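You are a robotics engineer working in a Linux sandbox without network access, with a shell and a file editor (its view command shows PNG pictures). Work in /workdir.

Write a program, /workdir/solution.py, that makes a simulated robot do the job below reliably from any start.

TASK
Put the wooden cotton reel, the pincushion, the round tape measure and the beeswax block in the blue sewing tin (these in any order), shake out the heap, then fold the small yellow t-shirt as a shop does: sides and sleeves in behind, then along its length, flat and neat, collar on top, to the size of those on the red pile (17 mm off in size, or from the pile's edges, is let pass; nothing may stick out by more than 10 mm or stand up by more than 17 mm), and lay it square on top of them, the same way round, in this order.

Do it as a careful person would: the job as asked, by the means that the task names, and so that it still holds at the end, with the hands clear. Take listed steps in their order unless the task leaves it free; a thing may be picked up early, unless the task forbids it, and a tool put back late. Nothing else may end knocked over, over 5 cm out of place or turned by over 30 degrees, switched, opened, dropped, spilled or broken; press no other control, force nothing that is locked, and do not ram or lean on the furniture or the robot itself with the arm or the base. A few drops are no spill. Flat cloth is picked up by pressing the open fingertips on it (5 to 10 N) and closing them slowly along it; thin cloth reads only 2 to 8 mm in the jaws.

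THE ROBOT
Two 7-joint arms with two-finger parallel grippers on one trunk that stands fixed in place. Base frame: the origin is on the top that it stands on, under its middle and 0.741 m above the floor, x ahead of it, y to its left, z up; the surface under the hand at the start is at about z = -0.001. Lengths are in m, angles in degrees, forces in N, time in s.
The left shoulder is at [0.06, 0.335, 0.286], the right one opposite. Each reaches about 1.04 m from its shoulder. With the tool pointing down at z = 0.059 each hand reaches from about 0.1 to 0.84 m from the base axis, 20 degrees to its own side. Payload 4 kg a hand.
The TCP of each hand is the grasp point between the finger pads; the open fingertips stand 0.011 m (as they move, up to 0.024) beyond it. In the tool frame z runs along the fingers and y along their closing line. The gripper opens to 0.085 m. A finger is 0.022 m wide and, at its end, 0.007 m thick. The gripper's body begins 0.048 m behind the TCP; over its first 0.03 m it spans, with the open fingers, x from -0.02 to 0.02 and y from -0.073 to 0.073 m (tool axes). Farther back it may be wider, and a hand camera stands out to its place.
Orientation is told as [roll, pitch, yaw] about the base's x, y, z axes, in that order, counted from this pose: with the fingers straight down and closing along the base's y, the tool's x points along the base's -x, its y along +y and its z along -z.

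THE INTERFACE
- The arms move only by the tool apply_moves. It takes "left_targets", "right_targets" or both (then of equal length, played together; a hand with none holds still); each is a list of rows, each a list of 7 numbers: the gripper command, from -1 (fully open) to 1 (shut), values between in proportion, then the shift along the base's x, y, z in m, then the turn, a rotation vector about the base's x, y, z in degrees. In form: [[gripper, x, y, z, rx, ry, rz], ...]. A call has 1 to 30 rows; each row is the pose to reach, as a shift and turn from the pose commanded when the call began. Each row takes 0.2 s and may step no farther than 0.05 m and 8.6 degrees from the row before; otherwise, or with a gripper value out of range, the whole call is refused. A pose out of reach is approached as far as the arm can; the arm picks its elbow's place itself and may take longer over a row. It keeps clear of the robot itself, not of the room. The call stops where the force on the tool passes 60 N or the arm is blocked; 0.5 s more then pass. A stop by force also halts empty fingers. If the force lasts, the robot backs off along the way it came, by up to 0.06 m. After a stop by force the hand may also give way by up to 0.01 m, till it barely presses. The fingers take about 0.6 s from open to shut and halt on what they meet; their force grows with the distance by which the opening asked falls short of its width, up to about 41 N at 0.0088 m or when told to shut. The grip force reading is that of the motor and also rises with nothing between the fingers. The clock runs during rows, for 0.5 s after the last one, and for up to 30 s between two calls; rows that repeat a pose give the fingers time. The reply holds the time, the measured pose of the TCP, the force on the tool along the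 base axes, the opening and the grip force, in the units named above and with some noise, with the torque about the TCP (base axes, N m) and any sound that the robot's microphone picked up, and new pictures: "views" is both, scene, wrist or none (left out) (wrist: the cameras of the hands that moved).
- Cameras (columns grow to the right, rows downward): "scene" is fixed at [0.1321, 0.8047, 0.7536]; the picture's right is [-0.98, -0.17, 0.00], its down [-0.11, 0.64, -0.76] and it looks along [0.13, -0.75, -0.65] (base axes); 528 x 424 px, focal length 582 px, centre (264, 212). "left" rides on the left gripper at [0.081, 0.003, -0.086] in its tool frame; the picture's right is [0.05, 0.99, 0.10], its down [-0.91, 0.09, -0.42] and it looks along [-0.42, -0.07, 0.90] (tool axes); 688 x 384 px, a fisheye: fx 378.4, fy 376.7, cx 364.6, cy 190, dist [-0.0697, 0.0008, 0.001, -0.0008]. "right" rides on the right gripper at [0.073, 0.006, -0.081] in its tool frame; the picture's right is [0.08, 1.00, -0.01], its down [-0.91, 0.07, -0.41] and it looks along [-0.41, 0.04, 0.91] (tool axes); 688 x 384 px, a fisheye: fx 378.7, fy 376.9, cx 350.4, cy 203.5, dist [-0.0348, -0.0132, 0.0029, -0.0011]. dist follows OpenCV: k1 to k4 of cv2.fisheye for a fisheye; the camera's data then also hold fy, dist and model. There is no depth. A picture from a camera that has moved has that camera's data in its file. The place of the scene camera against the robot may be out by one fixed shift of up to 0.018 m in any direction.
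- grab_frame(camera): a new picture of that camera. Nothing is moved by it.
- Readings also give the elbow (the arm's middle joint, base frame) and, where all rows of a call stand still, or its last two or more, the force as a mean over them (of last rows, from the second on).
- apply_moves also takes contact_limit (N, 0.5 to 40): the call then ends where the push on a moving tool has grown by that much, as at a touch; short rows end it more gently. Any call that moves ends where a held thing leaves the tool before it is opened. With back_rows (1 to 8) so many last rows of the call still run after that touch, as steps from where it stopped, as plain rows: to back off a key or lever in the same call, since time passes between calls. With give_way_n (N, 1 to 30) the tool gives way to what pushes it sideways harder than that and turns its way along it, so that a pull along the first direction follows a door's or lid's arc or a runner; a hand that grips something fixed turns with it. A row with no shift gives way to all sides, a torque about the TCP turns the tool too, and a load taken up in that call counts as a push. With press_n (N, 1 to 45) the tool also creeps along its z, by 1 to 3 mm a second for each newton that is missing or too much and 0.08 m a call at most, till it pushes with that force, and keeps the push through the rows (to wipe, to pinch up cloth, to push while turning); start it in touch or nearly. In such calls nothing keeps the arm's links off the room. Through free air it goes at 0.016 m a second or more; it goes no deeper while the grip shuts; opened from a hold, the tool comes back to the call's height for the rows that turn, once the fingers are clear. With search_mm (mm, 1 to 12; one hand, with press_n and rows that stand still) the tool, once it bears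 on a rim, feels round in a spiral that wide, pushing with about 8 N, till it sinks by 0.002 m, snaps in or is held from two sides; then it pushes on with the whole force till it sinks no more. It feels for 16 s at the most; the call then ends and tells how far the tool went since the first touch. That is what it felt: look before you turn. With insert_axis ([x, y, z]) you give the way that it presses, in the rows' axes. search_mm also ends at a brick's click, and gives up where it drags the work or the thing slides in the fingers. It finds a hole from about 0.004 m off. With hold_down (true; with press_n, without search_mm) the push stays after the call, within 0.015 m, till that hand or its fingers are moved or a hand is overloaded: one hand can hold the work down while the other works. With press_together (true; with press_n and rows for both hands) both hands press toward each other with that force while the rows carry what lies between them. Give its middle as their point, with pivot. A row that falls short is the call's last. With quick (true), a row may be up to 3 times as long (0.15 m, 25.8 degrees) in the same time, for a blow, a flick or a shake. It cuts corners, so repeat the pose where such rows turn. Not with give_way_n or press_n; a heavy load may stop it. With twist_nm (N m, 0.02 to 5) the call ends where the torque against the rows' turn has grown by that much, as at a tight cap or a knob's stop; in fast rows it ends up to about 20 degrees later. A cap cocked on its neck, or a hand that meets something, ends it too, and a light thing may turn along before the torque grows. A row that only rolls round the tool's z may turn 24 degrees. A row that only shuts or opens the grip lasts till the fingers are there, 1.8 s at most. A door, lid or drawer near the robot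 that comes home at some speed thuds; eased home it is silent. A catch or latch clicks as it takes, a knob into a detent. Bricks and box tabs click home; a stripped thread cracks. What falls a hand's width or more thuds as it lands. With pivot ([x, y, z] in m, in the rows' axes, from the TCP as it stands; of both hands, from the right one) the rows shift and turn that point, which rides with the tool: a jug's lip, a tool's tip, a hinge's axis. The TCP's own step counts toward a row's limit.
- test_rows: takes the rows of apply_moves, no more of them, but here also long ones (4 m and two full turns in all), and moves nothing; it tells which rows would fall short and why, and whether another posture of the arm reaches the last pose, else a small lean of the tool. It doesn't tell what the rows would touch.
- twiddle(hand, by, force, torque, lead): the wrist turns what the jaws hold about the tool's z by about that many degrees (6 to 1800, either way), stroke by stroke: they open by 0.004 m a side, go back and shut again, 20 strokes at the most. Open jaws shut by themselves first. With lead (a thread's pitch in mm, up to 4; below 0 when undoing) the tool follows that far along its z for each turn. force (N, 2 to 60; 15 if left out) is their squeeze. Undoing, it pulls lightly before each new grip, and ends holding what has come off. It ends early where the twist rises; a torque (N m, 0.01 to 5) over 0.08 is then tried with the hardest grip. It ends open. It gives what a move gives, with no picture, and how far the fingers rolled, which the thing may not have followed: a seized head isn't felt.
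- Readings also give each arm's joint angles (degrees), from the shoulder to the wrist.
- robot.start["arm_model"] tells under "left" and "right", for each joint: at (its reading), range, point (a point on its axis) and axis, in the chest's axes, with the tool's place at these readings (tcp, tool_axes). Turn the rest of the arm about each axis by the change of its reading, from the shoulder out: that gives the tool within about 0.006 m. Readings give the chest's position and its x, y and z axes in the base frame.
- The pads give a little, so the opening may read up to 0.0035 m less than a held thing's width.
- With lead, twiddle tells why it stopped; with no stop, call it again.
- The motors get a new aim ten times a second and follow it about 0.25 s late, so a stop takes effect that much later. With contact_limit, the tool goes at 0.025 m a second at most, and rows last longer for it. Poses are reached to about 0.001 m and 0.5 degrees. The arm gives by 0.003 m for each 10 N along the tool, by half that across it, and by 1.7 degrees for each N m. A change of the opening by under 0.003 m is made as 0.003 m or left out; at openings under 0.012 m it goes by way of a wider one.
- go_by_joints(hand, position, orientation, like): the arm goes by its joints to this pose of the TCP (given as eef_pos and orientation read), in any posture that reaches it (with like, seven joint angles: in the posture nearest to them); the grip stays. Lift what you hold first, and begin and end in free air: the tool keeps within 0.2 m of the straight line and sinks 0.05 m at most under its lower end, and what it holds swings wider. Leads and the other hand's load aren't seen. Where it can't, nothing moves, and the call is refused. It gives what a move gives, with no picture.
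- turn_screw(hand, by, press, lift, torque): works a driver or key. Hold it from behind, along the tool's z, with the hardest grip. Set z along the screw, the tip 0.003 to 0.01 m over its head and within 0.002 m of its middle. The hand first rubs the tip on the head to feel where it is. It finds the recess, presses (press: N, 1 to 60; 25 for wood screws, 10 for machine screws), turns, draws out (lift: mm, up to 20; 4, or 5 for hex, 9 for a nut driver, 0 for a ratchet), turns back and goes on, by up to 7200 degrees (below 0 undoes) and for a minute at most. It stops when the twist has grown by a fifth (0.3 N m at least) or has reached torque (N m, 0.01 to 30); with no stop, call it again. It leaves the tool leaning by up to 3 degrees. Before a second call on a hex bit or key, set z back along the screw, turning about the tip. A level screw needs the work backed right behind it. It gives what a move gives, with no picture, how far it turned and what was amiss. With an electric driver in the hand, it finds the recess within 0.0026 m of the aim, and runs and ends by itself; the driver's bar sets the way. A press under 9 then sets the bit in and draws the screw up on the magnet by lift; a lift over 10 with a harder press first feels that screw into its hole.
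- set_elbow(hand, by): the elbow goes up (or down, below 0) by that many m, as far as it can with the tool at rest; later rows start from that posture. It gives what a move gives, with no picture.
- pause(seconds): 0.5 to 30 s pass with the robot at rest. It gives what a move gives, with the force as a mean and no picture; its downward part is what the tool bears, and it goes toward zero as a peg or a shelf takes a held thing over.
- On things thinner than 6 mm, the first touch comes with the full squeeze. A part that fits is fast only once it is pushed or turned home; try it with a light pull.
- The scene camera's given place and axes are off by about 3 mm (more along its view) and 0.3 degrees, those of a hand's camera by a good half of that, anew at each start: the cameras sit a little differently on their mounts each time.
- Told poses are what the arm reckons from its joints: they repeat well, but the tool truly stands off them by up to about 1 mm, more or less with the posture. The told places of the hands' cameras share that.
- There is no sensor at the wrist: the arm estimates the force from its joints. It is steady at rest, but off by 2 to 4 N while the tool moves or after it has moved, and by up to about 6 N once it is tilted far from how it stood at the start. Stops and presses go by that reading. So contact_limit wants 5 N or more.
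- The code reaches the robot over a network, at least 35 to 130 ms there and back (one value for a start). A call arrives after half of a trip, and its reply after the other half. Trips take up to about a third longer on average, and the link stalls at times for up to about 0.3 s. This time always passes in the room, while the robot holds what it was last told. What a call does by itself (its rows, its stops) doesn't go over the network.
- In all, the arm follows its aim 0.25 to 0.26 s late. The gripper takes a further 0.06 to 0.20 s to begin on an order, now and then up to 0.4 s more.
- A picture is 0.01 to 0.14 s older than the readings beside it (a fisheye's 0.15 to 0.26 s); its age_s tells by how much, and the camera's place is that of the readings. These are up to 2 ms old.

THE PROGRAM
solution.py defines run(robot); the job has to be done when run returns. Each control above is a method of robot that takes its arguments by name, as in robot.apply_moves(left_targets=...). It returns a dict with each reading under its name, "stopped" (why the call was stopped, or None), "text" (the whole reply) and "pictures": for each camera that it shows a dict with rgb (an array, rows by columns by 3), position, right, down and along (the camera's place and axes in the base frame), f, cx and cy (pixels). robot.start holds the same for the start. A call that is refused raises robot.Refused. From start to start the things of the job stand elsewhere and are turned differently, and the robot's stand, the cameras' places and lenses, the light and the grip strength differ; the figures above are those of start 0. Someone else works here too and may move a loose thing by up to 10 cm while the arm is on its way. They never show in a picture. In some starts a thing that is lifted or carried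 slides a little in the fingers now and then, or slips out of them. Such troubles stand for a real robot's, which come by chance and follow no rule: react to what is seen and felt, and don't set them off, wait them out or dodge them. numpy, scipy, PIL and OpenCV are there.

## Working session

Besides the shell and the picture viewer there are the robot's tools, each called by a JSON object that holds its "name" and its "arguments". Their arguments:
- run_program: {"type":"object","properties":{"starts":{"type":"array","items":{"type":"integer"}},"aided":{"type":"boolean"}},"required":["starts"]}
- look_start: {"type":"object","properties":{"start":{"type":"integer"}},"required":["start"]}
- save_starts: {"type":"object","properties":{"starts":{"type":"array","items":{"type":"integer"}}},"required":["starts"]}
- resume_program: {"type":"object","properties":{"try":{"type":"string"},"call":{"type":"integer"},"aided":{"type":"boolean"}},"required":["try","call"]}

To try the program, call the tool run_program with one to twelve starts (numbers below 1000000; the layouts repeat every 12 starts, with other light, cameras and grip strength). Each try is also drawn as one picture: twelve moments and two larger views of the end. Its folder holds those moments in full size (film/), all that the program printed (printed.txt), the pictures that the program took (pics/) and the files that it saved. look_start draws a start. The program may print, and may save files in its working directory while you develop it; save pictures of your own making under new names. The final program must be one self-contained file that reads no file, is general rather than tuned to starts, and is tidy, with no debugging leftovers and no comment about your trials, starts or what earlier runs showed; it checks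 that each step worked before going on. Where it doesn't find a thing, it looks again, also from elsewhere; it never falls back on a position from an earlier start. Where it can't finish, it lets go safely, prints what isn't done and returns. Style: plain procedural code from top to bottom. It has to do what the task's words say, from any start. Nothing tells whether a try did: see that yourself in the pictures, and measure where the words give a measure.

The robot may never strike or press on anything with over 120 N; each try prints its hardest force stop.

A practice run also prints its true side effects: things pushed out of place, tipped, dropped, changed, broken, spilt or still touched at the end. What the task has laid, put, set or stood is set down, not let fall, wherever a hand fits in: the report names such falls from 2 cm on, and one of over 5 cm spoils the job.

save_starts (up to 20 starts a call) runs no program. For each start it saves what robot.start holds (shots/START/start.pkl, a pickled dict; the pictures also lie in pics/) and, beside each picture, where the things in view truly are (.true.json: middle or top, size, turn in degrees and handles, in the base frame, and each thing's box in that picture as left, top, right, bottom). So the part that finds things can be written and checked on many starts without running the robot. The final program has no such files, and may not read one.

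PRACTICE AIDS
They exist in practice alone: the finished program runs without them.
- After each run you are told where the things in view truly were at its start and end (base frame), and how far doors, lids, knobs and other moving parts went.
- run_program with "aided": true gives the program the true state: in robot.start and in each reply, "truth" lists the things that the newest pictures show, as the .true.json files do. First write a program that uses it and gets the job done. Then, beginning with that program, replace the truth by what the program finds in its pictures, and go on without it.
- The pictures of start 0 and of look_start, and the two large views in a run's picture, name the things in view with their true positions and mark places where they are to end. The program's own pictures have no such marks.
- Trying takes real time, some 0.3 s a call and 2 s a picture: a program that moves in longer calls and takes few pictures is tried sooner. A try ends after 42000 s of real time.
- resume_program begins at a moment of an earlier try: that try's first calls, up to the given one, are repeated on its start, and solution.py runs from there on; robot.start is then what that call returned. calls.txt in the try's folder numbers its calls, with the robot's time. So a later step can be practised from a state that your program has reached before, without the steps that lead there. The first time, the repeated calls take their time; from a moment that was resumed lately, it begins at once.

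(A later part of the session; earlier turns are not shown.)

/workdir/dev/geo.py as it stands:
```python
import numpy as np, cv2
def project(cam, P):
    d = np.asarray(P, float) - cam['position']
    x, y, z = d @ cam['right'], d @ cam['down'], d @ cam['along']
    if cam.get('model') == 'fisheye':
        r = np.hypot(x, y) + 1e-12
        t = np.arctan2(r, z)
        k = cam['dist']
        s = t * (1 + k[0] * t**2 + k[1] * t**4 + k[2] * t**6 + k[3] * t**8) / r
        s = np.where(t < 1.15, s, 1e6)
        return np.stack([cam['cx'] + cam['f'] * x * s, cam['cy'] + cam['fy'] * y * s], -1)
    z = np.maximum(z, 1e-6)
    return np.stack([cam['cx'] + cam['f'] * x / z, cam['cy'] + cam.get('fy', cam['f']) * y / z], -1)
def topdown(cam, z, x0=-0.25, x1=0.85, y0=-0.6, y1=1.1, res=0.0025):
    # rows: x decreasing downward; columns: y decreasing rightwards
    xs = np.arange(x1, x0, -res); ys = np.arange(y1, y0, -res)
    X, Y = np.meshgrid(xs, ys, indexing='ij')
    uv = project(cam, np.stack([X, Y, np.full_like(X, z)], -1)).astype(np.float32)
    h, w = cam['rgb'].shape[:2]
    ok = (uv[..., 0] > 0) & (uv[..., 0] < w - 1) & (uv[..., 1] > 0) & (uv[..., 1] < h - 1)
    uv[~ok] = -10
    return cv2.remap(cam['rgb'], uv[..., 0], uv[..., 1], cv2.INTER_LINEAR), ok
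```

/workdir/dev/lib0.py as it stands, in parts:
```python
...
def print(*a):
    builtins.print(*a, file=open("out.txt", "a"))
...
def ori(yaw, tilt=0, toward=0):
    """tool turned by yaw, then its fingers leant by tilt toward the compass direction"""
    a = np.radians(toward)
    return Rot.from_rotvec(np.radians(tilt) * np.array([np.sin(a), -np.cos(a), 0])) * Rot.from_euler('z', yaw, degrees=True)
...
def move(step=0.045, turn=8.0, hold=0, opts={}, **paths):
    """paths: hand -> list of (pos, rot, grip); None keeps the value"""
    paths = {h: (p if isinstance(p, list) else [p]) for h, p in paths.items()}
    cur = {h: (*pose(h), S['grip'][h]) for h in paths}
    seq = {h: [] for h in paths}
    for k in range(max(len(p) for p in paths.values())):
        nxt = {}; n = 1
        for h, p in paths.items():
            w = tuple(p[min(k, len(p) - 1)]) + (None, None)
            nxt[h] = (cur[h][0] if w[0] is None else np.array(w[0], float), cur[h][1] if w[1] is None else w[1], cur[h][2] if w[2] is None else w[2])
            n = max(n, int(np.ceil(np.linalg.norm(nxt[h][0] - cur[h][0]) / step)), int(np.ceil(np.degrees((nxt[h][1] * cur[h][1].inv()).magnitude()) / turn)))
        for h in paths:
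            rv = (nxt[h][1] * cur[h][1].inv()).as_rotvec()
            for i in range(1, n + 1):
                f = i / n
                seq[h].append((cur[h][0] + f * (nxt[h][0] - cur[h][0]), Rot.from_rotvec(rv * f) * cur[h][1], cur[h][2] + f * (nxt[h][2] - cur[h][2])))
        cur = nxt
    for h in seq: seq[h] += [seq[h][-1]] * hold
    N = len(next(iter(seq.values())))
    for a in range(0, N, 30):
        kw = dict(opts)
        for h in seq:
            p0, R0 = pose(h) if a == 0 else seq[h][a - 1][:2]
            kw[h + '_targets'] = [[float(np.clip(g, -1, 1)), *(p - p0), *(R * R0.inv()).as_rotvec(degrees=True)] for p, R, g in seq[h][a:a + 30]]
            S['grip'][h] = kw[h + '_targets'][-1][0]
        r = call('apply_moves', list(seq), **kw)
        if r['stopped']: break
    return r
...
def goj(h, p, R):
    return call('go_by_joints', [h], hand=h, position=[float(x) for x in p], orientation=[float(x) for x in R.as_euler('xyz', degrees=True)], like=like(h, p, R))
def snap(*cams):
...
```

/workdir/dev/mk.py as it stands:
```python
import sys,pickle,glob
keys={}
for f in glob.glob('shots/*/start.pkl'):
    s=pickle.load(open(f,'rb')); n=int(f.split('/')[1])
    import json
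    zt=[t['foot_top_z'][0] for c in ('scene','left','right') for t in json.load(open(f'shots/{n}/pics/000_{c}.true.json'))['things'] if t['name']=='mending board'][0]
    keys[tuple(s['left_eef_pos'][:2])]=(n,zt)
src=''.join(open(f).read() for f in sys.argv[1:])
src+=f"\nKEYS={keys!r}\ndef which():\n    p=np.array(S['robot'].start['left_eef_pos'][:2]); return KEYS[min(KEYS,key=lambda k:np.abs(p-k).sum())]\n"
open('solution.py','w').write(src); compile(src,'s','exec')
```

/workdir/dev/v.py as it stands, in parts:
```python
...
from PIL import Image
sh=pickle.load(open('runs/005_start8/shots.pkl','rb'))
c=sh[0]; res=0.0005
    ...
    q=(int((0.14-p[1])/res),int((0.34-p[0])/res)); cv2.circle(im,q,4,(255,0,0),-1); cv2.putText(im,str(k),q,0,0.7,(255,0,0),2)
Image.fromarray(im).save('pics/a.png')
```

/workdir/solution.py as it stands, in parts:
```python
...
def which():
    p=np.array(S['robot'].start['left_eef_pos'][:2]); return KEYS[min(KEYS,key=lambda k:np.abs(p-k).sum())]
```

{"name": "run_program", "arguments": {"starts": [8,20,32,44], "aided": true}}

```text
start 8: the program ran to its end; ended at 38 s after 15 calls; force stops 0; side effects: mended tee is still touched; picture: runs/008_start8/film.png
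truly, at the start (base frame, m): wooden cotton reel middle [0.518, -0.006, 0.032], turned -38.0 degrees; blue sewing tin inside top [0.421, -0.092, 0.015], turned 76.0 degrees; pincushion middle [0.519, 0.073, 0.031], turned 48.0 degrees; round tape measure middle [0.454, 0.085, 0.02], turned 134.0 degrees; beeswax block middle [0.406, 0.021, 0.021], turned -32.0 degrees; small yellow t-shirt middle [0.178, -0.023, 0.032], its own corners (two of the hem, then the upper outer ends) [[0.179, -0.104, 0.001], [0.174, -0.031, 0.001], [0.283, 0.022, 0.001], [0.098, -0.076, 0.001]], the middle of its top edge [0.205, 0.061, 0.006], 21% lying open; blue sewing tin middle [0.421, -0.092, 0.029], turned 76.0 degrees; mending board middle [0.451, -0.027, 0.006], turned -110.0 degrees; folded red t-shirt middle [0.273, 0.348, 0.031], turned -115.0 degrees; folded red t-shirt middle [0.271, 0.339, 0.01], turned -117.0 degrees; dark willow basket middle [0.268, -0.4, 0.038], turned -14.0 degrees
truly, at the end (base frame, m): wooden cotton reel middle [0.518, -0.006, 0.032], turned -38.0 degrees; blue sewing tin inside top [0.421, -0.092, 0.015], turned 76.0 degrees; pincushion middle [0.519, 0.073, 0.031], turned 48.0 degrees; round tape measure middle [0.454, 0.085, 0.02], turned 134.0 degrees; beeswax block middle [0.406, 0.021, 0.021], turned -32.0 degrees; small yellow t-shirt middle [0.438, -0.005, 0.486], its own corners (two of the hem, then the upper outer ends) [[0.427, -0.145, 0.292], [0.453, 0.14, 0.298], [0.428, 0.248, 0.562], [0.437, -0.243, 0.565]], the middle of its top edge [0.418, -0.006, 0.506], 17% lying open

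start 20: the program ran to its end; ended at 37 s after 16 calls; force stops 0; side effects: mended tee is still touched; picture: runs/008_start20/film.png
truly, at the start (base frame, m): wooden cotton reel middle [0.518, -0.006, 0.027], turned -38.0 degrees; blue sewing tin inside top [0.421, -0.092, 0.01], turned 76.0 degrees; pincushion middle [0.519, 0.073, 0.026], turned 48.0 degrees; round tape measure middle [0.454, 0.085, 0.015], turned 134.0 degrees; beeswax block middle [0.406, 0.021, 0.016], turned -32.0 degrees; small yellow t-shirt middle [0.178, -0.023, 0.027], its own corners (two of the hem, then the upper outer ends) [[0.179, -0.104, -0.004], [0.174, -0.031, -0.004], [0.283, 0.022, -0.004], [0.098, -0.076, -0.004]], the middle of its top edge [0.205, 0.061, 0.0], 21% lying open; blue sewing tin middle [0.421, -0.092, 0.023], turned 76.0 degrees; mending board middle [0.451, -0.027, 0.0], turned -110.0 degrees; folded red t-shirt middle [0.273, 0.348, 0.026], turned -115.0 degrees; dark willow basket middle [0.268, -0.4, 0.032], turned -14.0 degrees; folded red t-shirt middle [0.271, 0.339, 0.005], turned -117.0 degrees
truly, at the end (base frame, m): wooden cotton reel middle [0.518, -0.006, 0.027], turned -38.0 degrees; blue sewing tin inside top [0.421, -0.092, 0.01], turned 76.0 degrees; pincushion middle [0.519, 0.073, 0.026], turned 48.0 degrees; round tape measure middle [0.454, 0.085, 0.015], turned 134.0 degrees; beeswax block middle [0.406, 0.021, 0.016], turned -32.0 degrees; small yellow t-shirt middle [0.429, 0.036, 0.415], its own corners (two of the hem, then the upper outer ends) [[0.422, -0.177, 0.534], [0.456, -0.009, 0.326], [0.433, 0.238, 0.553], [0.425, -0.079, 0.221]], the middle of its top edge [0.453, 0.156, 0.329], 22%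 lying open

start 32: the program ran to its end; ended at 35 s after 10 calls; force stops 0; side effects: none; picture: runs/008_start32/film.png
truly, at the start (base frame, m): wooden cotton reel middle [0.518, -0.006, 0.028], turned -38.0 degrees; blue sewing tin inside top [0.421, -0.092, 0.011], turned 76.0 degrees; pincushion middle [0.519, 0.073, 0.027], turned 48.0 degrees; round tape measure middle [0.454, 0.085, 0.016], turned 134.0 degrees; beeswax block middle [0.406, 0.021, 0.017], turned -32.0 degrees; small yellow t-shirt middle [0.178, -0.023, 0.028], its own corners (two of the hem, then the upper outer ends) [[0.179, -0.104, -0.002], [0.174, -0.031, -0.002], [0.283, 0.022, -0.003], [0.098, -0.076, -0.003]], the middle of its top edge [0.205, 0.061, 0.002], 21% lying open; blue sewing tin middle [0.421, -0.092, 0.025], turned 76.0 degrees; folded red t-shirt middle [0.273, 0.348, 0.027], turned -115.0 degrees; folded red t-shirt middle [0.271, 0.339, 0.006], turned -117.0 degrees; mending board middle [0.451, -0.027, 0.002], turned -110.0 degrees
truly, at the end (base frame, m): wooden cotton reel middle [0.518, -0.006, 0.028], turned -38.0 degrees; blue sewing tin inside top [0.421, -0.092, 0.011], turned 76.0 degrees; pincushion middle [0.519, 0.073, 0.027], turned 48.0 degrees; round tape measure middle [0.454, 0.085, 0.016], turned 134.0 degrees; beeswax block middle [0.406, 0.021, 0.017], turned -32.0 degrees; small yellow t-shirt middle [0.458, 0.222, 0.011], its own corners (two of the hem, then the upper outer ends) [[0.278, 0.119, -0.002], [0.423, 0.169, 0.004], [0.669, 0.368, 0.007], [0.374, 0.146, -0.003]], the middle of its top edge [0.555, 0.146, 0.0], 44% lying open; blue sewing tin middle [0.421, -0.092, 0.025], turned 76.0 degrees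; mending board middle [0.451, -0.027, 0.002], turned -110.0 degrees; dark willow basket middle [0.268, -0.4, 0.034], turned -14.0 degrees

start 44: the program ran to its end; ended at 23 s after 7 calls; force stops 0; side effects: none; picture: runs/008_start44/film.png
truly, at the start (base frame, m): wooden cotton reel middle [0.518, -0.006, 0.032], turned -38.0 degrees; blue sewing tin inside top [0.421, -0.092, 0.015], turned 75.0 degrees; pincushion middle [0.52, 0.073, 0.031], turned 48.0 degrees; round tape measure middle [0.454, 0.085, 0.02], turned 134.0 degrees; beeswax block middle [0.406, 0.021, 0.021], turned -32.0 degrees; small yellow t-shirt middle [0.178, -0.023, 0.031], its own corners (two of the hem, then the upper outer ends) [[0.179, -0.104, 0.001], [0.174, -0.031, 0.001], [0.283, 0.022, 0.001], [0.098, -0.076, 0.001]], the middle of its top edge [0.205, 0.061, 0.005], 21% lying open; blue sewing tin middle [0.421, -0.092, 0.028], turned 75.0 degrees; mending board middle [0.451, -0.027, 0.005], turned -110.0 degrees; folded red t-shirt middle [0.273, 0.348, 0.031], turned -115.0 degrees; folded red t-shirt middle [0.271, 0.338, 0.01], turned -117.0 degrees; dark willow basket middle [0.268, -0.4, 0.037], turned -14.0 degrees
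truly, at the end (base frame, m): wooden cotton reel middle [0.556, -0.049, 0.032], turned -48.0 degrees; blue sewing tin inside top [0.445, -0.118, 0.015], turned 65.0 degrees; pincushion middle [0.57, 0.029, 0.031], turned 38.0 degrees; round tape measure middle [0.507, 0.052, 0.02], turned 124.0 degrees; beeswax block middle [0.45, -0.003, 0.021], turned -42.0 degrees; small yellow t-shirt middle [0.178, -0.023, 0.031], its own corners (two of the hem, then the upper outer ends) [[0.179, -0.104, 0.001], [0.174, -0.031, 0.001], [0.283, 0.022, 0.001], [0.098, -0.076, 0.001]], the middle of its top edge [0.205, 0.061, 0.005], 21% lying open; blue sewing tin middle [0.445, -0.118, 0.028], turned 65.0 degrees; mending board middle [0.485, -0.058, 0.005], turned -120.0 degrees; dark willow basket middle [0.268, -0.4, 0.037], turned -14.0 degrees
```

```bash
cd /workdir; for d in $(ls -d runs/* | tail -4); do echo == $d; sed 's/ q \[[^]]*\]//g; s/apply_moves//' $d/out.txt | tail -n +3 | cut -c1-330; done
```

```text
== runs/008_start20
[3]  real 3.6 t 17.2 | l [0.285, 0.0217, 0.0279] gap 0.0403 F [0.5, -0.4, 0.7]
[4]  real 36.2 t 21.0 | l [0.285, 0.0217, 0.0216] gap 0.0026 F [-0.4, 0.3, 6.6]
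[5]  real 36.7 t 26.0 | l [0.4003, 0.1808, 0.7987] gap 0.0026 F [1.0, -0.5, -2.9]
[6]  real 13.7 t 28.2 | r [0.3514, -0.1137, 0.2871] gap 0.0851 F [-0.8, -0.5, -0.8]
     right hand out of reach, approached as far as the arm can: row 6 (row 6: joint 4 at its end (1 is at the shoulder); short by 0.017 m and 5.0 degrees)
[7] snap#0 scene real 1.3 
[8] snap#1 right real 1.4 [{'centre': [0.422, 0.167, 0.521], 'top_z': 0.805, 'own_corners': [[0.389, 0.134, 0.299], [0.468, 0.166, 0.455], [0.416, 0.173, 0.788], [0.457, 0.153, 0.327]], 'lies_open': 0.1, 'neck': [0.371, 0.113, 0.566]}]
[9]  real 18.4 t 31.2 | r [0.3891, 0.1339, 0.2986] gap 0.0851 F [-2.6, 0.3, -0.1]
[10]  real 10.5 t 32.8 | r [0.3891, 0.1339, 0.2985] gap 0.0013 F [-2.2, -0.1, -1.2]
[11] snap#2 scene real 1.1 
[12] snap#3 right real 1.5 [{'centre': [0.422, 0.168, 0.522], 'top_z': 0.805, 'own_corners': [[0.392, 0.136, 0.3], [0.468, 0.17, 0.455], [0.416, 0.173, 0.788], [0.458, 0.157, 0.327]], 'lies_open': 0.1, 'neck': [0.375, 0.111, 0.565]}]
[13]  real 23.4 t 36.6 | l [0.42, 0.2446, 0.5653] gap 0.0026 F [-0.7, -1.4, -3.3] | r [0.4187, -0.1778, 0.5318] gap 0.0013 F [-0.8, -0.5, 0.0]
     the right upper arm leant on something, up to 25 N
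     stopped in row 11 (right hand): the arm was blocked (upper arm on something outside); the commanded pose is now the measured one
[14] snap#4 left real 1.4 
[15] snap#5 right real 1.5 
[16] snap#6 scene real 1.2 [{'centre': [0.429, 0.036, 0.415], 'top_z': 0.568, 'own_corners': [[0.422, -0.176, 0.534], [0.457, -0.009, 0.326], [0.433, 0.238, 0.553], [0.421, -0.078, 0.221]], 'lies_open': 0.22, 'neck': [0.454, 0.156, 0.329]}]
real total 162
== runs/008_start32
[3]  real 4.0 t 17.6 | l [0.2843, 0.0221, 0.0283] gap 0.0404 F [0.4, 0.3, -1.4]
[4]  real 41.1 t 21.8 | l [0.2837, 0.0213, 0.0231] gap 0.0029 F [-2.0, 0.5, 6.7]
[5]  real 29.3 t 26.0 | l [0.2202, -0.039, 0.6778] gap 0.0029 F [-0.7, 0.6, -1.0]
[6]  real 34.3 t 31.2 | l [0.6615, 0.3602, 0.0398] gap 0.0029 F [-1.1, 0.3, -1.2]
[7]  real 14.0 t 35.0 | l [0.4629, 0.2342, 0.4281] gap 0.0428 F [0.5, 0.1, -0.8]
     the left wrist leant on something, up to 24 N
     stopped in row 15 (left hand): the arm was blocked (hand on something outside); the commanded pose is now the measured one
[8] snap#0 scene real 0.5 
[9] snap#1 right real 0.7 
[10] snap#2 left real 0.8 [{'centre': [0.458, 0.222, 0.011], 'top_z': 0.045, 'own_corners': [[0.278, 0.119, -0.002], [0.423, 0.169, 0.004], [0.669, 0.368, 0.007], [0.374, 0.146, -0.003]], 'lies_open': 0.44, 'neck': [0.555, 0.146, 0.0]}]
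real total 134
== runs/008_start44
[3] snap#0 left real 0.9 [{'centre': [0.178, -0.023, 0.031], 'top_z': 0.111, 'own_corners': [[0.179, -0.104, 0.001], [0.174, -0.031, 0.001], [0.283, 0.022, 0.001], [0.098, -0.076, 0.001]], 'lies_open': 0.21, 'neck': [0.205, 0.061, 0.005]}]
[4]  real 1.8 t 17.6 | l [0.3384, 0.0142, 0.0273] gap 0.0 F [-0.3, 2.2, 1.0]
[5]  real 4.3 t 20.6 | l [0.3929, -0.0057, 0.0292] gap 0.0 F [-6.6, 1.6, -0.6]
[6]  real 2.6 t 22.9 | l [0.3387, 0.0138, 0.3275] gap 0.0 F [-3.2, 1.8, -1.5]
[7] snap#1 left real 0.7 [{'centre': [0.178, -0.023, 0.031], 'top_z': 0.111, 'own_corners': [[0.179, -0.104, 0.001], [0.174, -0.031, 0.001], [0.283, 0.022, 0.001], [0.098, -0.076, 0.001]], 'lies_open': 0.21, 'neck': [0.205, 0.061, 0.005]}]
[{'name': 'blue sewing tin', 'centre': [0.445, -0.118, 0.028], 'size': [0.14, 0.17, 0.035], 'yaw': 65.0, 'tilt': 0, 'foot_top_z': [0.011, 0.046]}, {'name': 'mending board', 'centre': [0.485, -0.058, 0.005], 'size': [0.29, 0.19, 0.011], 'yaw': -120.0, 'tilt': 0, 'foot_top_z': [0.0, 0.011]}]
real total 20
== runs/008_start8
[3]  real 3.6 t 17.1 | l [0.2849, 0.0211, 0.0324] gap 0.04 F [1.0, 1.5, 1.2]
[4]  real 37.6 t 21.1 | l [0.2854, 0.0215, 0.0274] gap 0.0029 F [0.2, -0.1, 5.2]
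[5]  real 14.5 t 22.7 | l [0.3291, 0.1413, 0.0975] gap 0.0029 F [-0.4, 0.3, -1.7]
[6] snap#0 left real 1.6 [{'centre': [0.218, 0.015, 0.026], 'top_z': 0.093, 'own_corners': [[0.186, -0.104, 0.002], [0.205, -0.02, 0.001], [0.329, 0.141, 0.078], [0.098, -0.074, 0.001]], 'lies_open': 0.3, 'neck': [0.208, 0.091, 0.003]}]
[7]  real 29.0 t 26.6 | r [0.0983, -0.0735, 0.0335] gap 0.04 F [-0.9, 1.5, 0.5]
[8]  real 31.1 t 29.6 | r [0.0991, -0.0735, 0.0279] gap 0.0031 F [-1.2, 1.1, 7.2]
[9]  real 43.0 t 35.2 | l [0.4202, 0.1992, 0.5801] gap 0.0029 F [-1.0, 0.8, -2.0] | r [0.4186, -0.2003, 0.5775] gap 0.0031 F [-1.8, 0.3, -0.1]
[10] snap#1 scene real 1.3 [{'centre': [0.443, -0.01, 0.45], 'top_z': 0.579, 'own_corners': [[0.445, -0.156, 0.25], [0.453, 0.142, 0.262], [0.429, 0.199, 0.563], [0.437, -0.2, 0.562]], 'lies_open': 0.19, 'neck': [0.393, 0.0, 0.471]}]
[11]  real 8.6 t 36.5 | l [0.42, 0.2294, 0.5801] gap 0.0029 F [-1.2, -1.5, 1.4] | r [0.4191, -0.2294, 0.5806] gap 0.0031 F [-0.4, 4.6, 0.8]
[12]  real 10.0 t 37.7 | l [0.4196, 0.2478, 0.5798] gap 0.0029 F [-2.0, -5.6, -0.1] | r [0.4172, -0.2429, 0.5798] gap 0.0036 F [-2.1, 7.6, 0.0]
     the right wrist leant on something, up to 19 N
[13] snap#2 left real 1.5 
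[14] snap#3 right real 1.6 
[15] snap#4 scene real 1.3 [{'centre': [0.438, -0.005, 0.486], 'top_z': 0.58, 'own_corners': [[0.427, -0.145, 0.292], [0.453, 0.14, 0.298], [0.428, 0.248, 0.562], [0.437, -0.243, 0.565]], 'lies_open': 0.17, 'neck': [0.418, -0.006, 0.506]}]
real total 195
```

```bash
cd /workdir && cat > dev/sheet.py <<'EOF'
"""sheet.py run:idx,idx ...   (run = glob fragment of the folder name)"""
import sys,pickle,glob,numpy as np,cv2
from PIL import Image
ims=[]
for a in sys.argv[1:]:
    r,_,ix=a.partition(':')
    d=sorted(glob.glob(f'runs/*start{r}') if r.isdigit() else glob.glob(f'runs/{r}*'))[-1]
    sh=pickle.load(open(d+'/shots.pkl','rb'))
    for i in ([int(x) for x in ix.split(',')] if ix else range(len(sh))): ims.append((f'{r}:{i}',sh[i]['rgb']))
n=len(ims); cols=1 if n==1 else 2 if n<=4 else 3
sc=1 if n<=4 else 0.8
w,h=int(688*sc),int(384*sc)
W=Image.new('RGB',(w*cols,h*((n+cols-1)//cols)))
for k,(name,im) in enumerate(ims):
    f=h/im.shape[0]
    im=cv2.resize(im,None,fx=f,fy=f,interpolation=cv2.INTER_AREA).copy()
    cv2.putText(im,name,(5,22),0,0.6,(255,0,0),2)
    W.paste(Image.fromarray(im),(w*(k%cols),h*(k//cols)))
W.save('pics/a.png')
EOF
python3 dev/sheet.py 8:0,4 20:3,6 32:0,2
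```

```text
(no output)
```

View /workdir/pics/a.png

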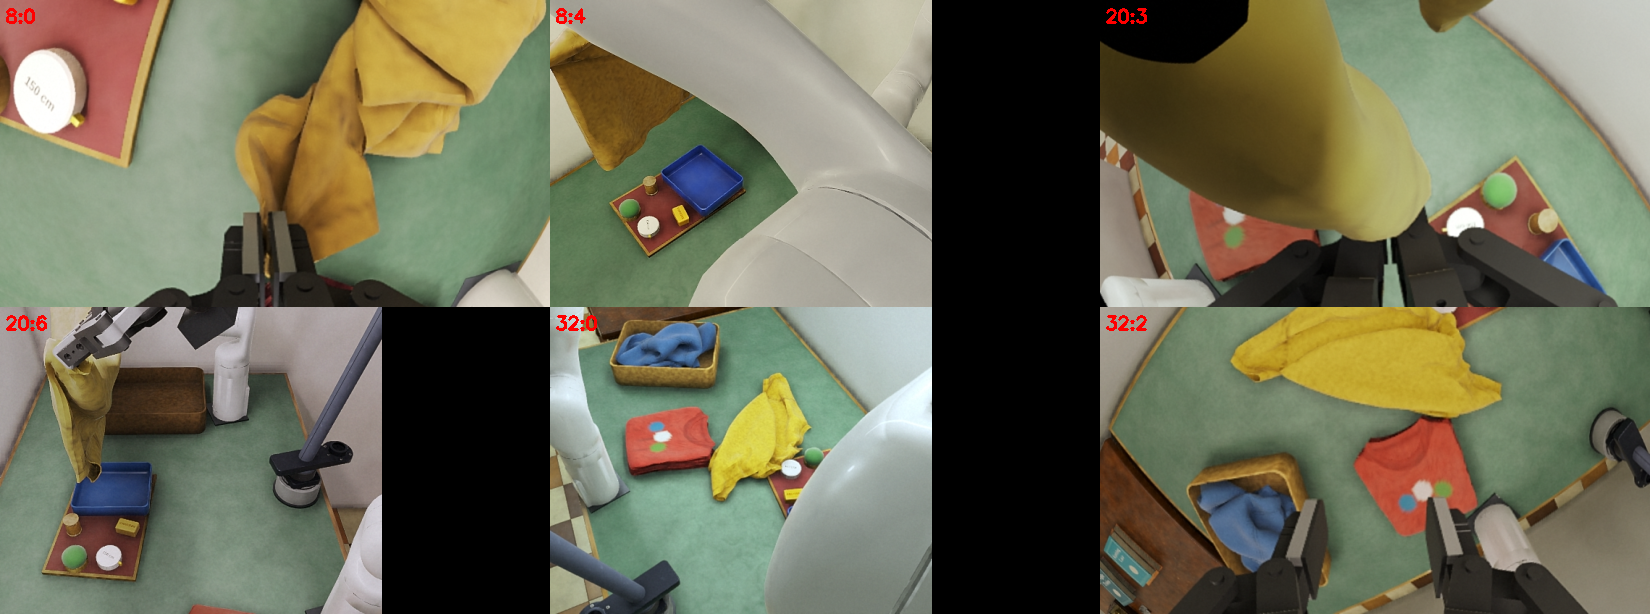

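```bash
cd /workdir && cat > dev/e.py <<'EOF'
def main():
    n, zt = which()
    goj('right', [0.45, -0.30, 0.25], ori(-150, 10, 30))
    goj('left', [0.25, -0.05, 0.45], ori(115, 60, -65))
    snap('left')
    move(left=([0.28, -0.1, 0.55], ori(125, 95, -55)))
    snap('left')
    move(left=([0.40, 0.0, 0.45], ori(160, 95, -20)))
    snap('left')
    move(left=([0.45, 0.15, 0.45], ori(180, 95, 0)))
    snap('left')
    move(left=([0.45, 0.5, 0.5], ori(220, 90, 40)))
    snap('left')
    move(left=([0.30, 0.75, 0.5], ori(260, 85, 80)))
    snap('left')
EOF
python3 dev/mk.py dev/lib0.py dev/e.py
```

```text
(no output)
```

{"name": "run_program", "arguments": {"starts": [8]}}

```text
start 8: the program ran to its end; ended at 22 s after 13 calls; force stops 0; side effects: none; picture: runs/009_start8/film.png
truly, at the start (base frame, m): wooden cotton reel middle [0.518, -0.006, 0.032], turned -38.0 degrees; blue sewing tin inside top [0.421, -0.092, 0.015], turned 76.0 degrees; pincushion middle [0.519, 0.073, 0.031], turned 48.0 degrees; round tape measure middle [0.454, 0.085, 0.02], turned 134.0 degrees; beeswax block middle [0.406, 0.021, 0.021], turned -32.0 degrees; small yellow t-shirt middle [0.178, -0.023, 0.032], its own corners (two of the hem, then the upper outer ends) [[0.179, -0.104, 0.001], [0.174, -0.031, 0.001], [0.283, 0.022, 0.001], [0.098, -0.076, 0.001]], the middle of its top edge [0.205, 0.061, 0.006], 21% lying open; blue sewing tin middle [0.421, -0.092, 0.029], turned 76.0 degrees; mending board middle [0.451, -0.027, 0.006], turned -110.0 degrees; folded red t-shirt middle [0.273, 0.348, 0.031], turned -115.0 degrees; folded red t-shirt middle [0.271, 0.339, 0.01], turned -117.0 degrees; dark willow basket middle [0.268, -0.4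, 0.038], turned -14.0 degrees
truly, at the end (base frame, m): wooden cotton reel middle [0.518, -0.006, 0.032], turned -38.0 degrees; blue sewing tin inside top [0.421, -0.092, 0.015], turned 76.0 degrees; pincushion middle [0.519, 0.073, 0.031], turned 48.0 degrees; round tape measure middle [0.454, 0.085, 0.02], turned 134.0 degrees; beeswax block middle [0.406, 0.021, 0.021], turned -32.0 degrees; small yellow t-shirt middle [0.178, -0.023, 0.032], its own corners (two of the hem, then the upper outer ends) [[0.179, -0.104, 0.001], [0.174, -0.031, 0.001], [0.283, 0.022, 0.001], [0.098, -0.076, 0.001]], the middle of its top edge [0.205, 0.061, 0.006], 21% lying open; blue sewing tin middle [0.421, -0.092, 0.029], turned 76.0 degrees; dark willow basket middle [0.268, -0.4, 0.038], turned -14.0 degrees; mending board middle [0.451, -0.027, 0.006], turned -110.0 degrees
```

```bash
cd /workdir; python3 dev/sheet.py 8; d=$(ls -d runs/* | tail -1); grep -v snap $d/out.txt | cut -c1-200
```

```text
[1] go_by_joints real 4.5 t 6.8 | r [0.45, -0.3001, 0.25] gap 0.0853 F [-1.3, 1.8, -1.0] q [-19, 10, -22, 108, -1, 53, 28]
[2] go_by_joints real 3.5 t 11.7 | l [0.2498, -0.0504, 0.4498] gap 0.0853 F [-0.3, 2.7, -5.1] q [29, -22, -18, 124, -51, 26, 52]
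[4] apply_moves real 1.8 t 14.3 | l [0.2799, -0.0998, 0.5507] gap 0.0853 F [-3.6, 3.2, -2.9] q [96, -12, 17, 135, -34, -46, 31]
[6] apply_moves real 1.2 t 16.1 | l [0.4003, 0.0007, 0.4495] gap 0.0853 F [-5.8, 1.6, -0.1] q [91, 11, 16, 141, -58, -77, 22]
[8] apply_moves real 1.4 t 18.3 | l [0.4501, 0.1496, 0.4507] gap 0.0853 F [-2.7, 2.1, -0.6] q [51, 8, -16, 145, -66, -86, 26]
[10] apply_moves real 1.5 t 20.7 | l [0.4507, 0.2243, 0.4624] gap 0.0853 F [-3.5, 1.1, -1.3] q [-13, 18, -86, 145, -71, -103, 37]
     left hand out of reach, approached as far as the arm can: row 2 (row 2: joint 4 at its end (1 is at the shoulder); short by 0.012 m and 1.0 degrees)
[12] apply_moves real 1.1 t 22.2 | l [0.4419, 0.2541, 0.466] gap 0.0853 F [-3.9, 1.4, 1.6] q [-29, 2, -88, 145, -72, -84, 33]
     left hand out of reach, approached as far as the arm can: row 1 (row 1: joint 4 at its end (1 is at the shoulder); short by 0.012 m and 1.0 degrees)
real total 20
```

View /workdir/pics/a.png

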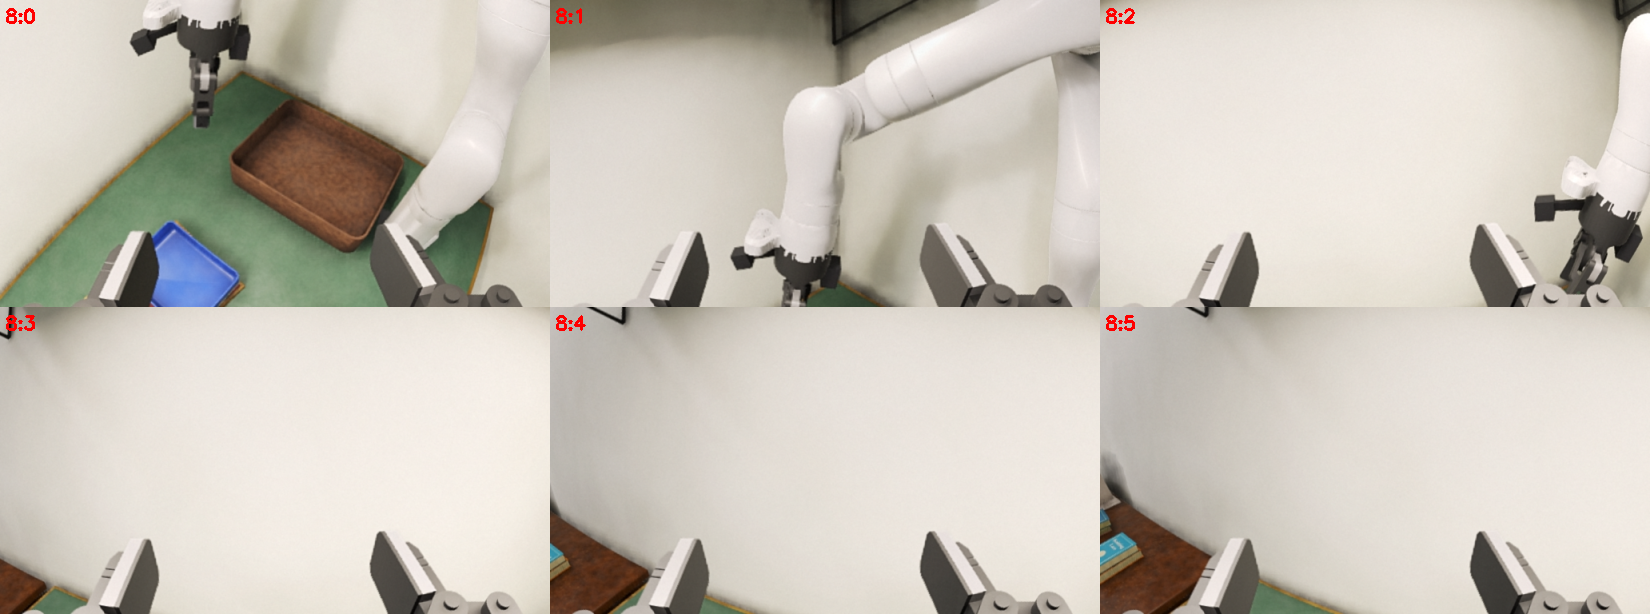

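```bash
cd /workdir && cat > dev/e.py <<'EOF'
def main():
    n, zt = which()
    goj('right', [0.45, -0.30, 0.2], ori(-150, 10, 30))
    for p, az, t in (([0.25, 0.0, 0.75], -60, 125), ([0.33, 0.1, 0.85], -40, 115), ([0.36, 0.58, 0.85], 40, 120), ([0.30, 0.68, 0.70], 55, 125)):
        try:
            goj('left', p, ori(180 + az, t, az))
            snap('left')
        except Exception as e: print(e)
EOF
python3 dev/mk.py dev/lib0.py dev/e.py
```

```text
(no output)
```

{"name": "run_program", "arguments": {"starts": [8], "aided": true}}

```text
start 8: the program ran to its end; ended at 22 s after 8 calls; force stops 0; side effects: none; picture: runs/010_start8/film.png
truly, at the start (base frame, m): wooden cotton reel middle [0.518, -0.006, 0.032], turned -38.0 degrees; blue sewing tin inside top [0.421, -0.092, 0.015], turned 76.0 degrees; pincushion middle [0.519, 0.073, 0.031], turned 48.0 degrees; round tape measure middle [0.454, 0.085, 0.02], turned 134.0 degrees; beeswax block middle [0.406, 0.021, 0.021], turned -32.0 degrees; small yellow t-shirt middle [0.178, -0.023, 0.032], its own corners (two of the hem, then the upper outer ends) [[0.179, -0.104, 0.001], [0.174, -0.031, 0.001], [0.283, 0.022, 0.001], [0.098, -0.076, 0.001]], the middle of its top edge [0.205, 0.061, 0.006], 21% lying open; blue sewing tin middle [0.421, -0.092, 0.029], turned 76.0 degrees; mending board middle [0.451, -0.027, 0.006], turned -110.0 degrees; folded red t-shirt middle [0.273, 0.348, 0.031], turned -115.0 degrees; folded red t-shirt middle [0.271, 0.339, 0.01], turned -117.0 degrees; dark willow basket middle [0.268, -0.4, 0.038], turned -14.0 degrees
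truly, at the end (base frame, m): wooden cotton reel middle [0.518, -0.006, 0.032], turned -38.0 degrees; blue sewing tin inside top [0.421, -0.092, 0.015], turned 76.0 degrees; pincushion middle [0.519, 0.073, 0.031], turned 48.0 degrees; round tape measure middle [0.454, 0.085, 0.02], turned 134.0 degrees; beeswax block middle [0.406, 0.021, 0.021], turned -32.0 degrees; small yellow t-shirt middle [0.178, -0.023, 0.032], its own corners (two of the hem, then the upper outer ends) [[0.179, -0.104, 0.001], [0.174, -0.031, 0.001], [0.283, 0.022, 0.001], [0.098, -0.076, 0.001]], the middle of its top edge [0.205, 0.061, 0.006], 21% lying open; blue sewing tin middle [0.421, -0.092, 0.029], turned 76.0 degrees; dark willow basket middle [0.268, -0.4, 0.038], turned -14.0 degrees; mending board middle [0.451, -0.027, 0.006], turned -110.0 degrees
```

```bash
cd /workdir; python3 dev/sheet.py 8; d=$(ls -d runs/* | tail -1); grep -v snap $d/out.txt | cut -c1-200
```

```text
[1] go_by_joints real 4.2 t 6.8 | r [0.4507, -0.2998, 0.2003] gap 0.0853 F [-1.4, 2.3, 0.3] q [-17, 14, -21, 114, 1, 44, 26]
it found no way there; nothing moved
[2] go_by_joints real 4.7 t 14.5 | l [0.3301, 0.1004, 0.8501] gap 0.0853 F [-3.8, 2.7, -1.4] q [41, -33, 0, 108, -1, -10, 1]
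[4] go_by_joints real 2.8 t 19.0 | l [0.36, 0.5802, 0.8497] gap 0.0853 F [-3.9, 0.8, 1.4] q [-40, -27, 0, 111, 2, -24, -2]
[6] go_by_joints real 2.0 t 22.2 | l [0.3001, 0.68, 0.7001] gap 0.0853 F [-3.4, -0.6, 3.3] q [-68, -13, -9, 136, 3, -68, -5]
real total 17
```

View /workdir/pics/a.png

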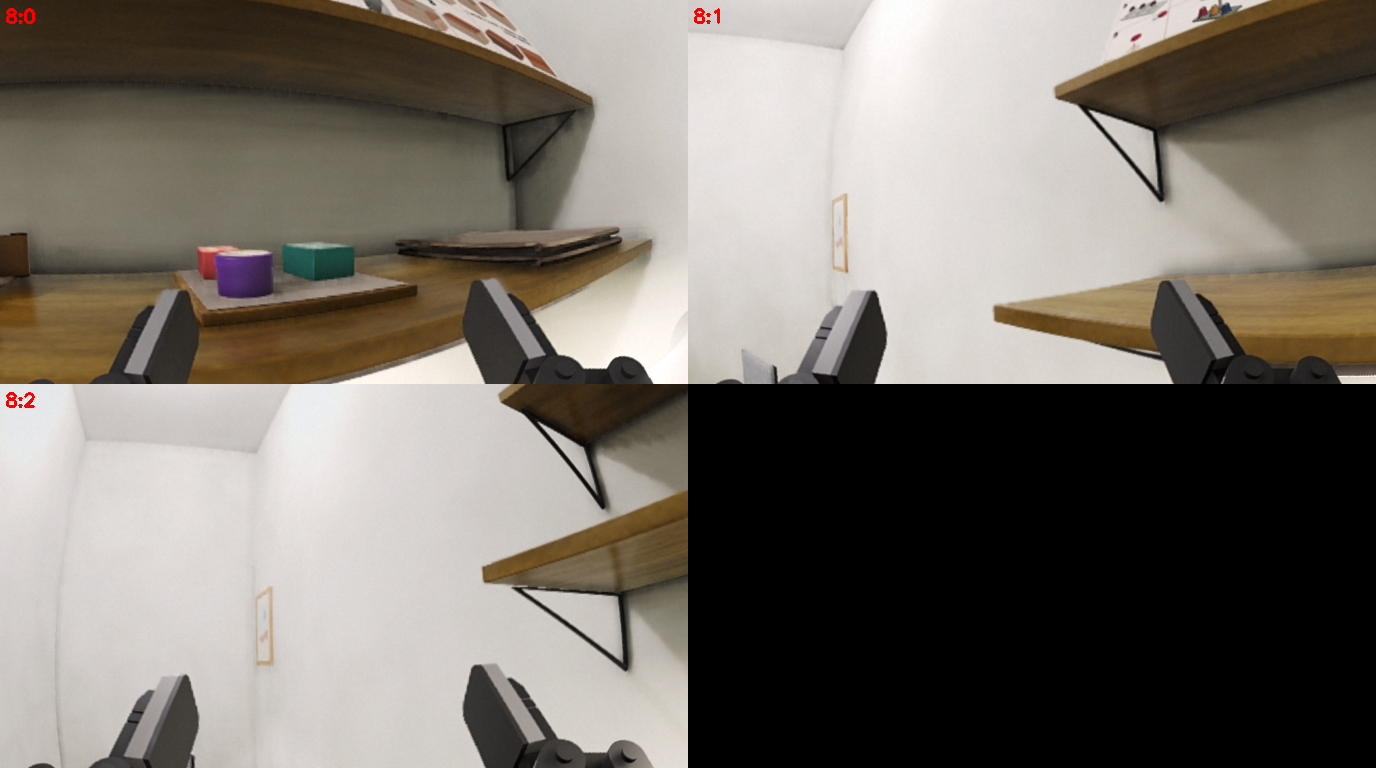

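```bash
cd /workdir && cat >> dev/geo.py <<'EOF'
def rays(cam, uv):
    uv = np.asarray(uv, float)
    x, y = (uv[..., 0] - cam['cx']) / cam['f'], (uv[..., 1] - cam['cy']) / cam.get('fy', cam['f'])
    z = np.ones_like(x)
    if cam.get('model') == 'fisheye':
        r = np.hypot(x, y) + 1e-12; t = r.copy(); k = cam['dist']
        for _ in range(12): t = r / (1 + k[0] * t**2 + k[1] * t**4 + k[2] * t**6 + k[3] * t**8)
        x, y, z = x / r * np.sin(t), y / r * np.sin(t), np.cos(t)
    d = x[..., None] * cam['right'] + y[..., None] * cam['down'] + z[..., None] * cam['along']
    return d / np.linalg.norm(d, axis=-1, keepdims=True)
def onplane(cam, uv, z):
    d = rays(cam, uv)
    return cam['position'] + d * ((z - cam['position'][2]) / d[..., 2])[..., None]
def tri(*obs):
    A = 0; b = 0
    for c, uv in obs:
        d = rays(c, uv); M = np.eye(3) - np.outer(d, d); A = A + M; b = b + M @ c['position']
    return np.linalg.solve(A, b)
EOF
cat > dev/v.py <<'EOF'
import sys; sys.path.insert(0,'dev')
from geo import *
import pickle
np.set_printoptions(precision=3,suppress=True)
sh=pickle.load(open('runs/010_start8/shots.pkl','rb'))
s5=pickle.load(open('runs/005_start8/shots.pkl','rb'))
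c=s5[4]
A=onplane(c,(706-688,614-384),0);B=onplane(c,(1240-688,459-384),0);C=onplane(c,(1343-688,733-384),0)
print(A,B,C,np.linalg.norm(A-B),np.linalg.norm(C-B))
u=(A-B)/np.linalg.norm(A-B); v=np.cross([0,0,1],u)
T=lambda p:np.array([(p-B)@u,(p-B)@v,p[2]])
print('low',T(tri((sh[1],(307,321)),(sh[2],(484,197)))), T(tri((sh[1],(306,306)),(sh[2],(482,183)))))
print('up',T(tri((sh[1],(368,97)),(sh[2],(501,17)))))
print('upbr',T(tri((sh[1],(475,200)),(sh[2],(604,123)))))
c=sh[2]; d=rays(c,(627,285)); p=c['position']+d*((B-c['position'])@v)/(d@v); print(T(p))
c=sh[0]; d=rays(c,(652,250)); p=c['position']+d*((B-c['position'])@u)/(d@u); print(T(p))
EOF
python3 dev/v.py
```

```text
[0.921 0.71  0.   ] [ 0.57  -0.687  0.   ] [-0.199 -0.485  0.   ] 1.4406698144872216 0.7948677247192617
low [1.445 0.339 0.791] [1.448 0.337 0.808]
up [1.444 0.229 1.071]
upbr [ 1.434 -0.006  0.939]
[1.431 0.    0.659]
[-0.     0.337  0.788]
```

```bash
cd /workdir && cat > dev/tab.py <<'EOF'
import sys; sys.path.insert(0,'dev')
from geo import *
import pickle,json,glob
np.set_printoptions(precision=3,suppress=True)
def green(rgb):
    hsv=cv2.cvtColor(cv2.GaussianBlur(rgb,(0,0),1.0),cv2.COLOR_RGB2HSV)
    r,g,b=[cv2.GaussianBlur(rgb[...,i].astype(np.float32),(0,0),1.0) for i in range(3)]
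    m=((g>1.13*r)&(g>1.08*b)&(g>40)).astype(np.uint8)
    m=cv2.morphologyEx(m,cv2.MORPH_OPEN,np.ones((5,5),np.uint8))
    n,l,st,_=cv2.connectedComponentsWithStats(m)
    return np.isin(l,[i for i in range(1,n) if st[i,4]>3000])
def table(s,zt):
    P=[]
    for c in ('left','right'):
        cam=s['pictures'][c]; m=green(cam['rgb'])
        cs,_=cv2.findContours(m.astype(np.uint8),cv2.RETR_EXTERNAL,cv2.CHAIN_APPROX_NONE)
        for k in cs:
            k=k[:,0]; k=k[(k[:,0]>3)&(k[:,0]<684)&(k[:,1]>3)&(k[:,1]<380)]
            P.append(onplane(cam,k,zt)[:,:2])
    P=np.vstack(P); best=None
    for a in np.radians(np.arange(-70,70,0.25)):
        d=P@[np.cos(a),np.sin(a)]; top=np.percentile(d,98); k=np.abs(d-top)<0.006
        if best is None or k.sum()>best[0]: best=(k.sum(),a,np.median(d[k]))
    _,a,d=best; v=-np.array([np.cos(a),np.sin(a)]); u=np.array([-np.sin(a),np.cos(a)])
    return np.degrees(a), -v*(d+0.008)+u*(np.percentile(P@u,0.5)-0.008),u,v
if __name__=='__main__':
  out={}
  for i in range(12):
    s=pickle.load(open(f'shots/{i}/start.pkl','rb')); T={}
    for j in glob.glob('shots/*'):
        if int(j[6:])%12==i:
            for c in ['scene','left','right']:
                for t in json.load(open(f'{j}/pics/000_{c}.true.json'))['things']:
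                    if t['name'] not in T or j==f'shots/{i}': T[t['name']]=t
    a,B,u,v=table(s,T['mending board']['foot_top_z'][0])
    f=lambda p:np.array([(np.array(p[:2])-B)@u,(np.array(p[:2])-B)@v]).round(2)
    print(i,round(a,1),'R',f([.06,-.33]),'post',f([0,0]),'L',f([.06,.33]),*[f"{k.split()[0]} {f(T[k]['centre'])} {T[k].get('yaw',a)-a:.0f}" for k in ['mending board','dark willow basket','wicker basket','folded red t-shirt','small yellow t-shirt'] if k in T])
    out[i]=(a,B,u,v,T)
  pickle.dump(out,open('dev/layouts.pkl','wb'))
EOF
python3 dev/tab.py
```

```text
0 10.5 R [0.11 0.71] post [0.45 0.71] L [0.76 0.59] mending [0.57 0.27] -94 dark [0.15 0.35] 4 wicker [1.23 0.29] 24 folded [0.95 0.53] -112 small [0.59 0.55] 0
1 1.2 R [0.11 0.69] post [0.45 0.74] L [0.77 0.67] mending [0.54 0.27] -74 dark [0.23 0.35] 11 wicker [1.17 0.31] 24 small [0.61 0.57] 0
2 3.0 R [0.12 0.66] post [0.46 0.71] L [0.78 0.63] mending [0.63 0.26] -81 dark [0.19 0.32] -23 small [0.54 0.55] 0
3 -2.5 R [0.14 0.66] post [0.47 0.73] L [0.8  0.68] mending [0.65 0.29] -88 dark [0.25 0.37] 32 folded [0.98 0.54] -84 small [0.56 0.52] 0
4 -1.0 R [0.68 0.65] post [1.01 0.72] L [1.34 0.66] mending [0.61 0.26] -91 dark [0.2  0.42] 1 wicker [1.23 0.34] 30 folded [0.91 0.52] -78 small [0.56 0.55] 0
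5 -9.2 R [-0.12  0.59] post [0.19 0.7 ] L [0.53 0.69] mending [0.37 0.26] -87 dark [-0.07  0.31] 8 folded [0.71 0.6 ] -96 small [0.32 0.56] 0
6 -1.8 R [0.11 0.65] post [0.44 0.72] L [0.77 0.67] mending [0.53 0.27] -65 dark [0.15 0.41] -12 wicker [1.18 0.3 ] -55 folded [0.96 0.56] -82 small [0.56 0.53] 0
7 39.0 R [0.49 0.73] post [0.78 0.57] L [1.   0.32] mending [0.63 0.27] -72 dark [0.22 0.36] -3 small [0.55 0.54] 0
8 -13.8 R [0.21 0.58] post [0.52 0.72] L [0.85 0.74] mending [0.6  0.27] -96 dark [0.19 0.36] -0 folded [0.91 0.54] -103 small [0.54 0.54] 0
9 11.2 R [0.12 0.69] post [0.46 0.68] L [0.77 0.56] mending [0.61 0.26] -76 dark [0.18 0.38] -22 small [0.59 0.55] 0
10 -6.5 R [0.13 0.59] post [0.45 0.69] L [0.79 0.66] mending [0.59 0.29] -86 dark [0.21 0.34] -2 folded [0.97 0.55] -94 small [0.55 0.53] 0
11 33.8 R [0.45 0.7 ] post [0.76 0.57] L [1.   0.33] mending [0.57 0.27] -82 dark [0.19 0.38] -30 small [0.61 0.55] 0
```

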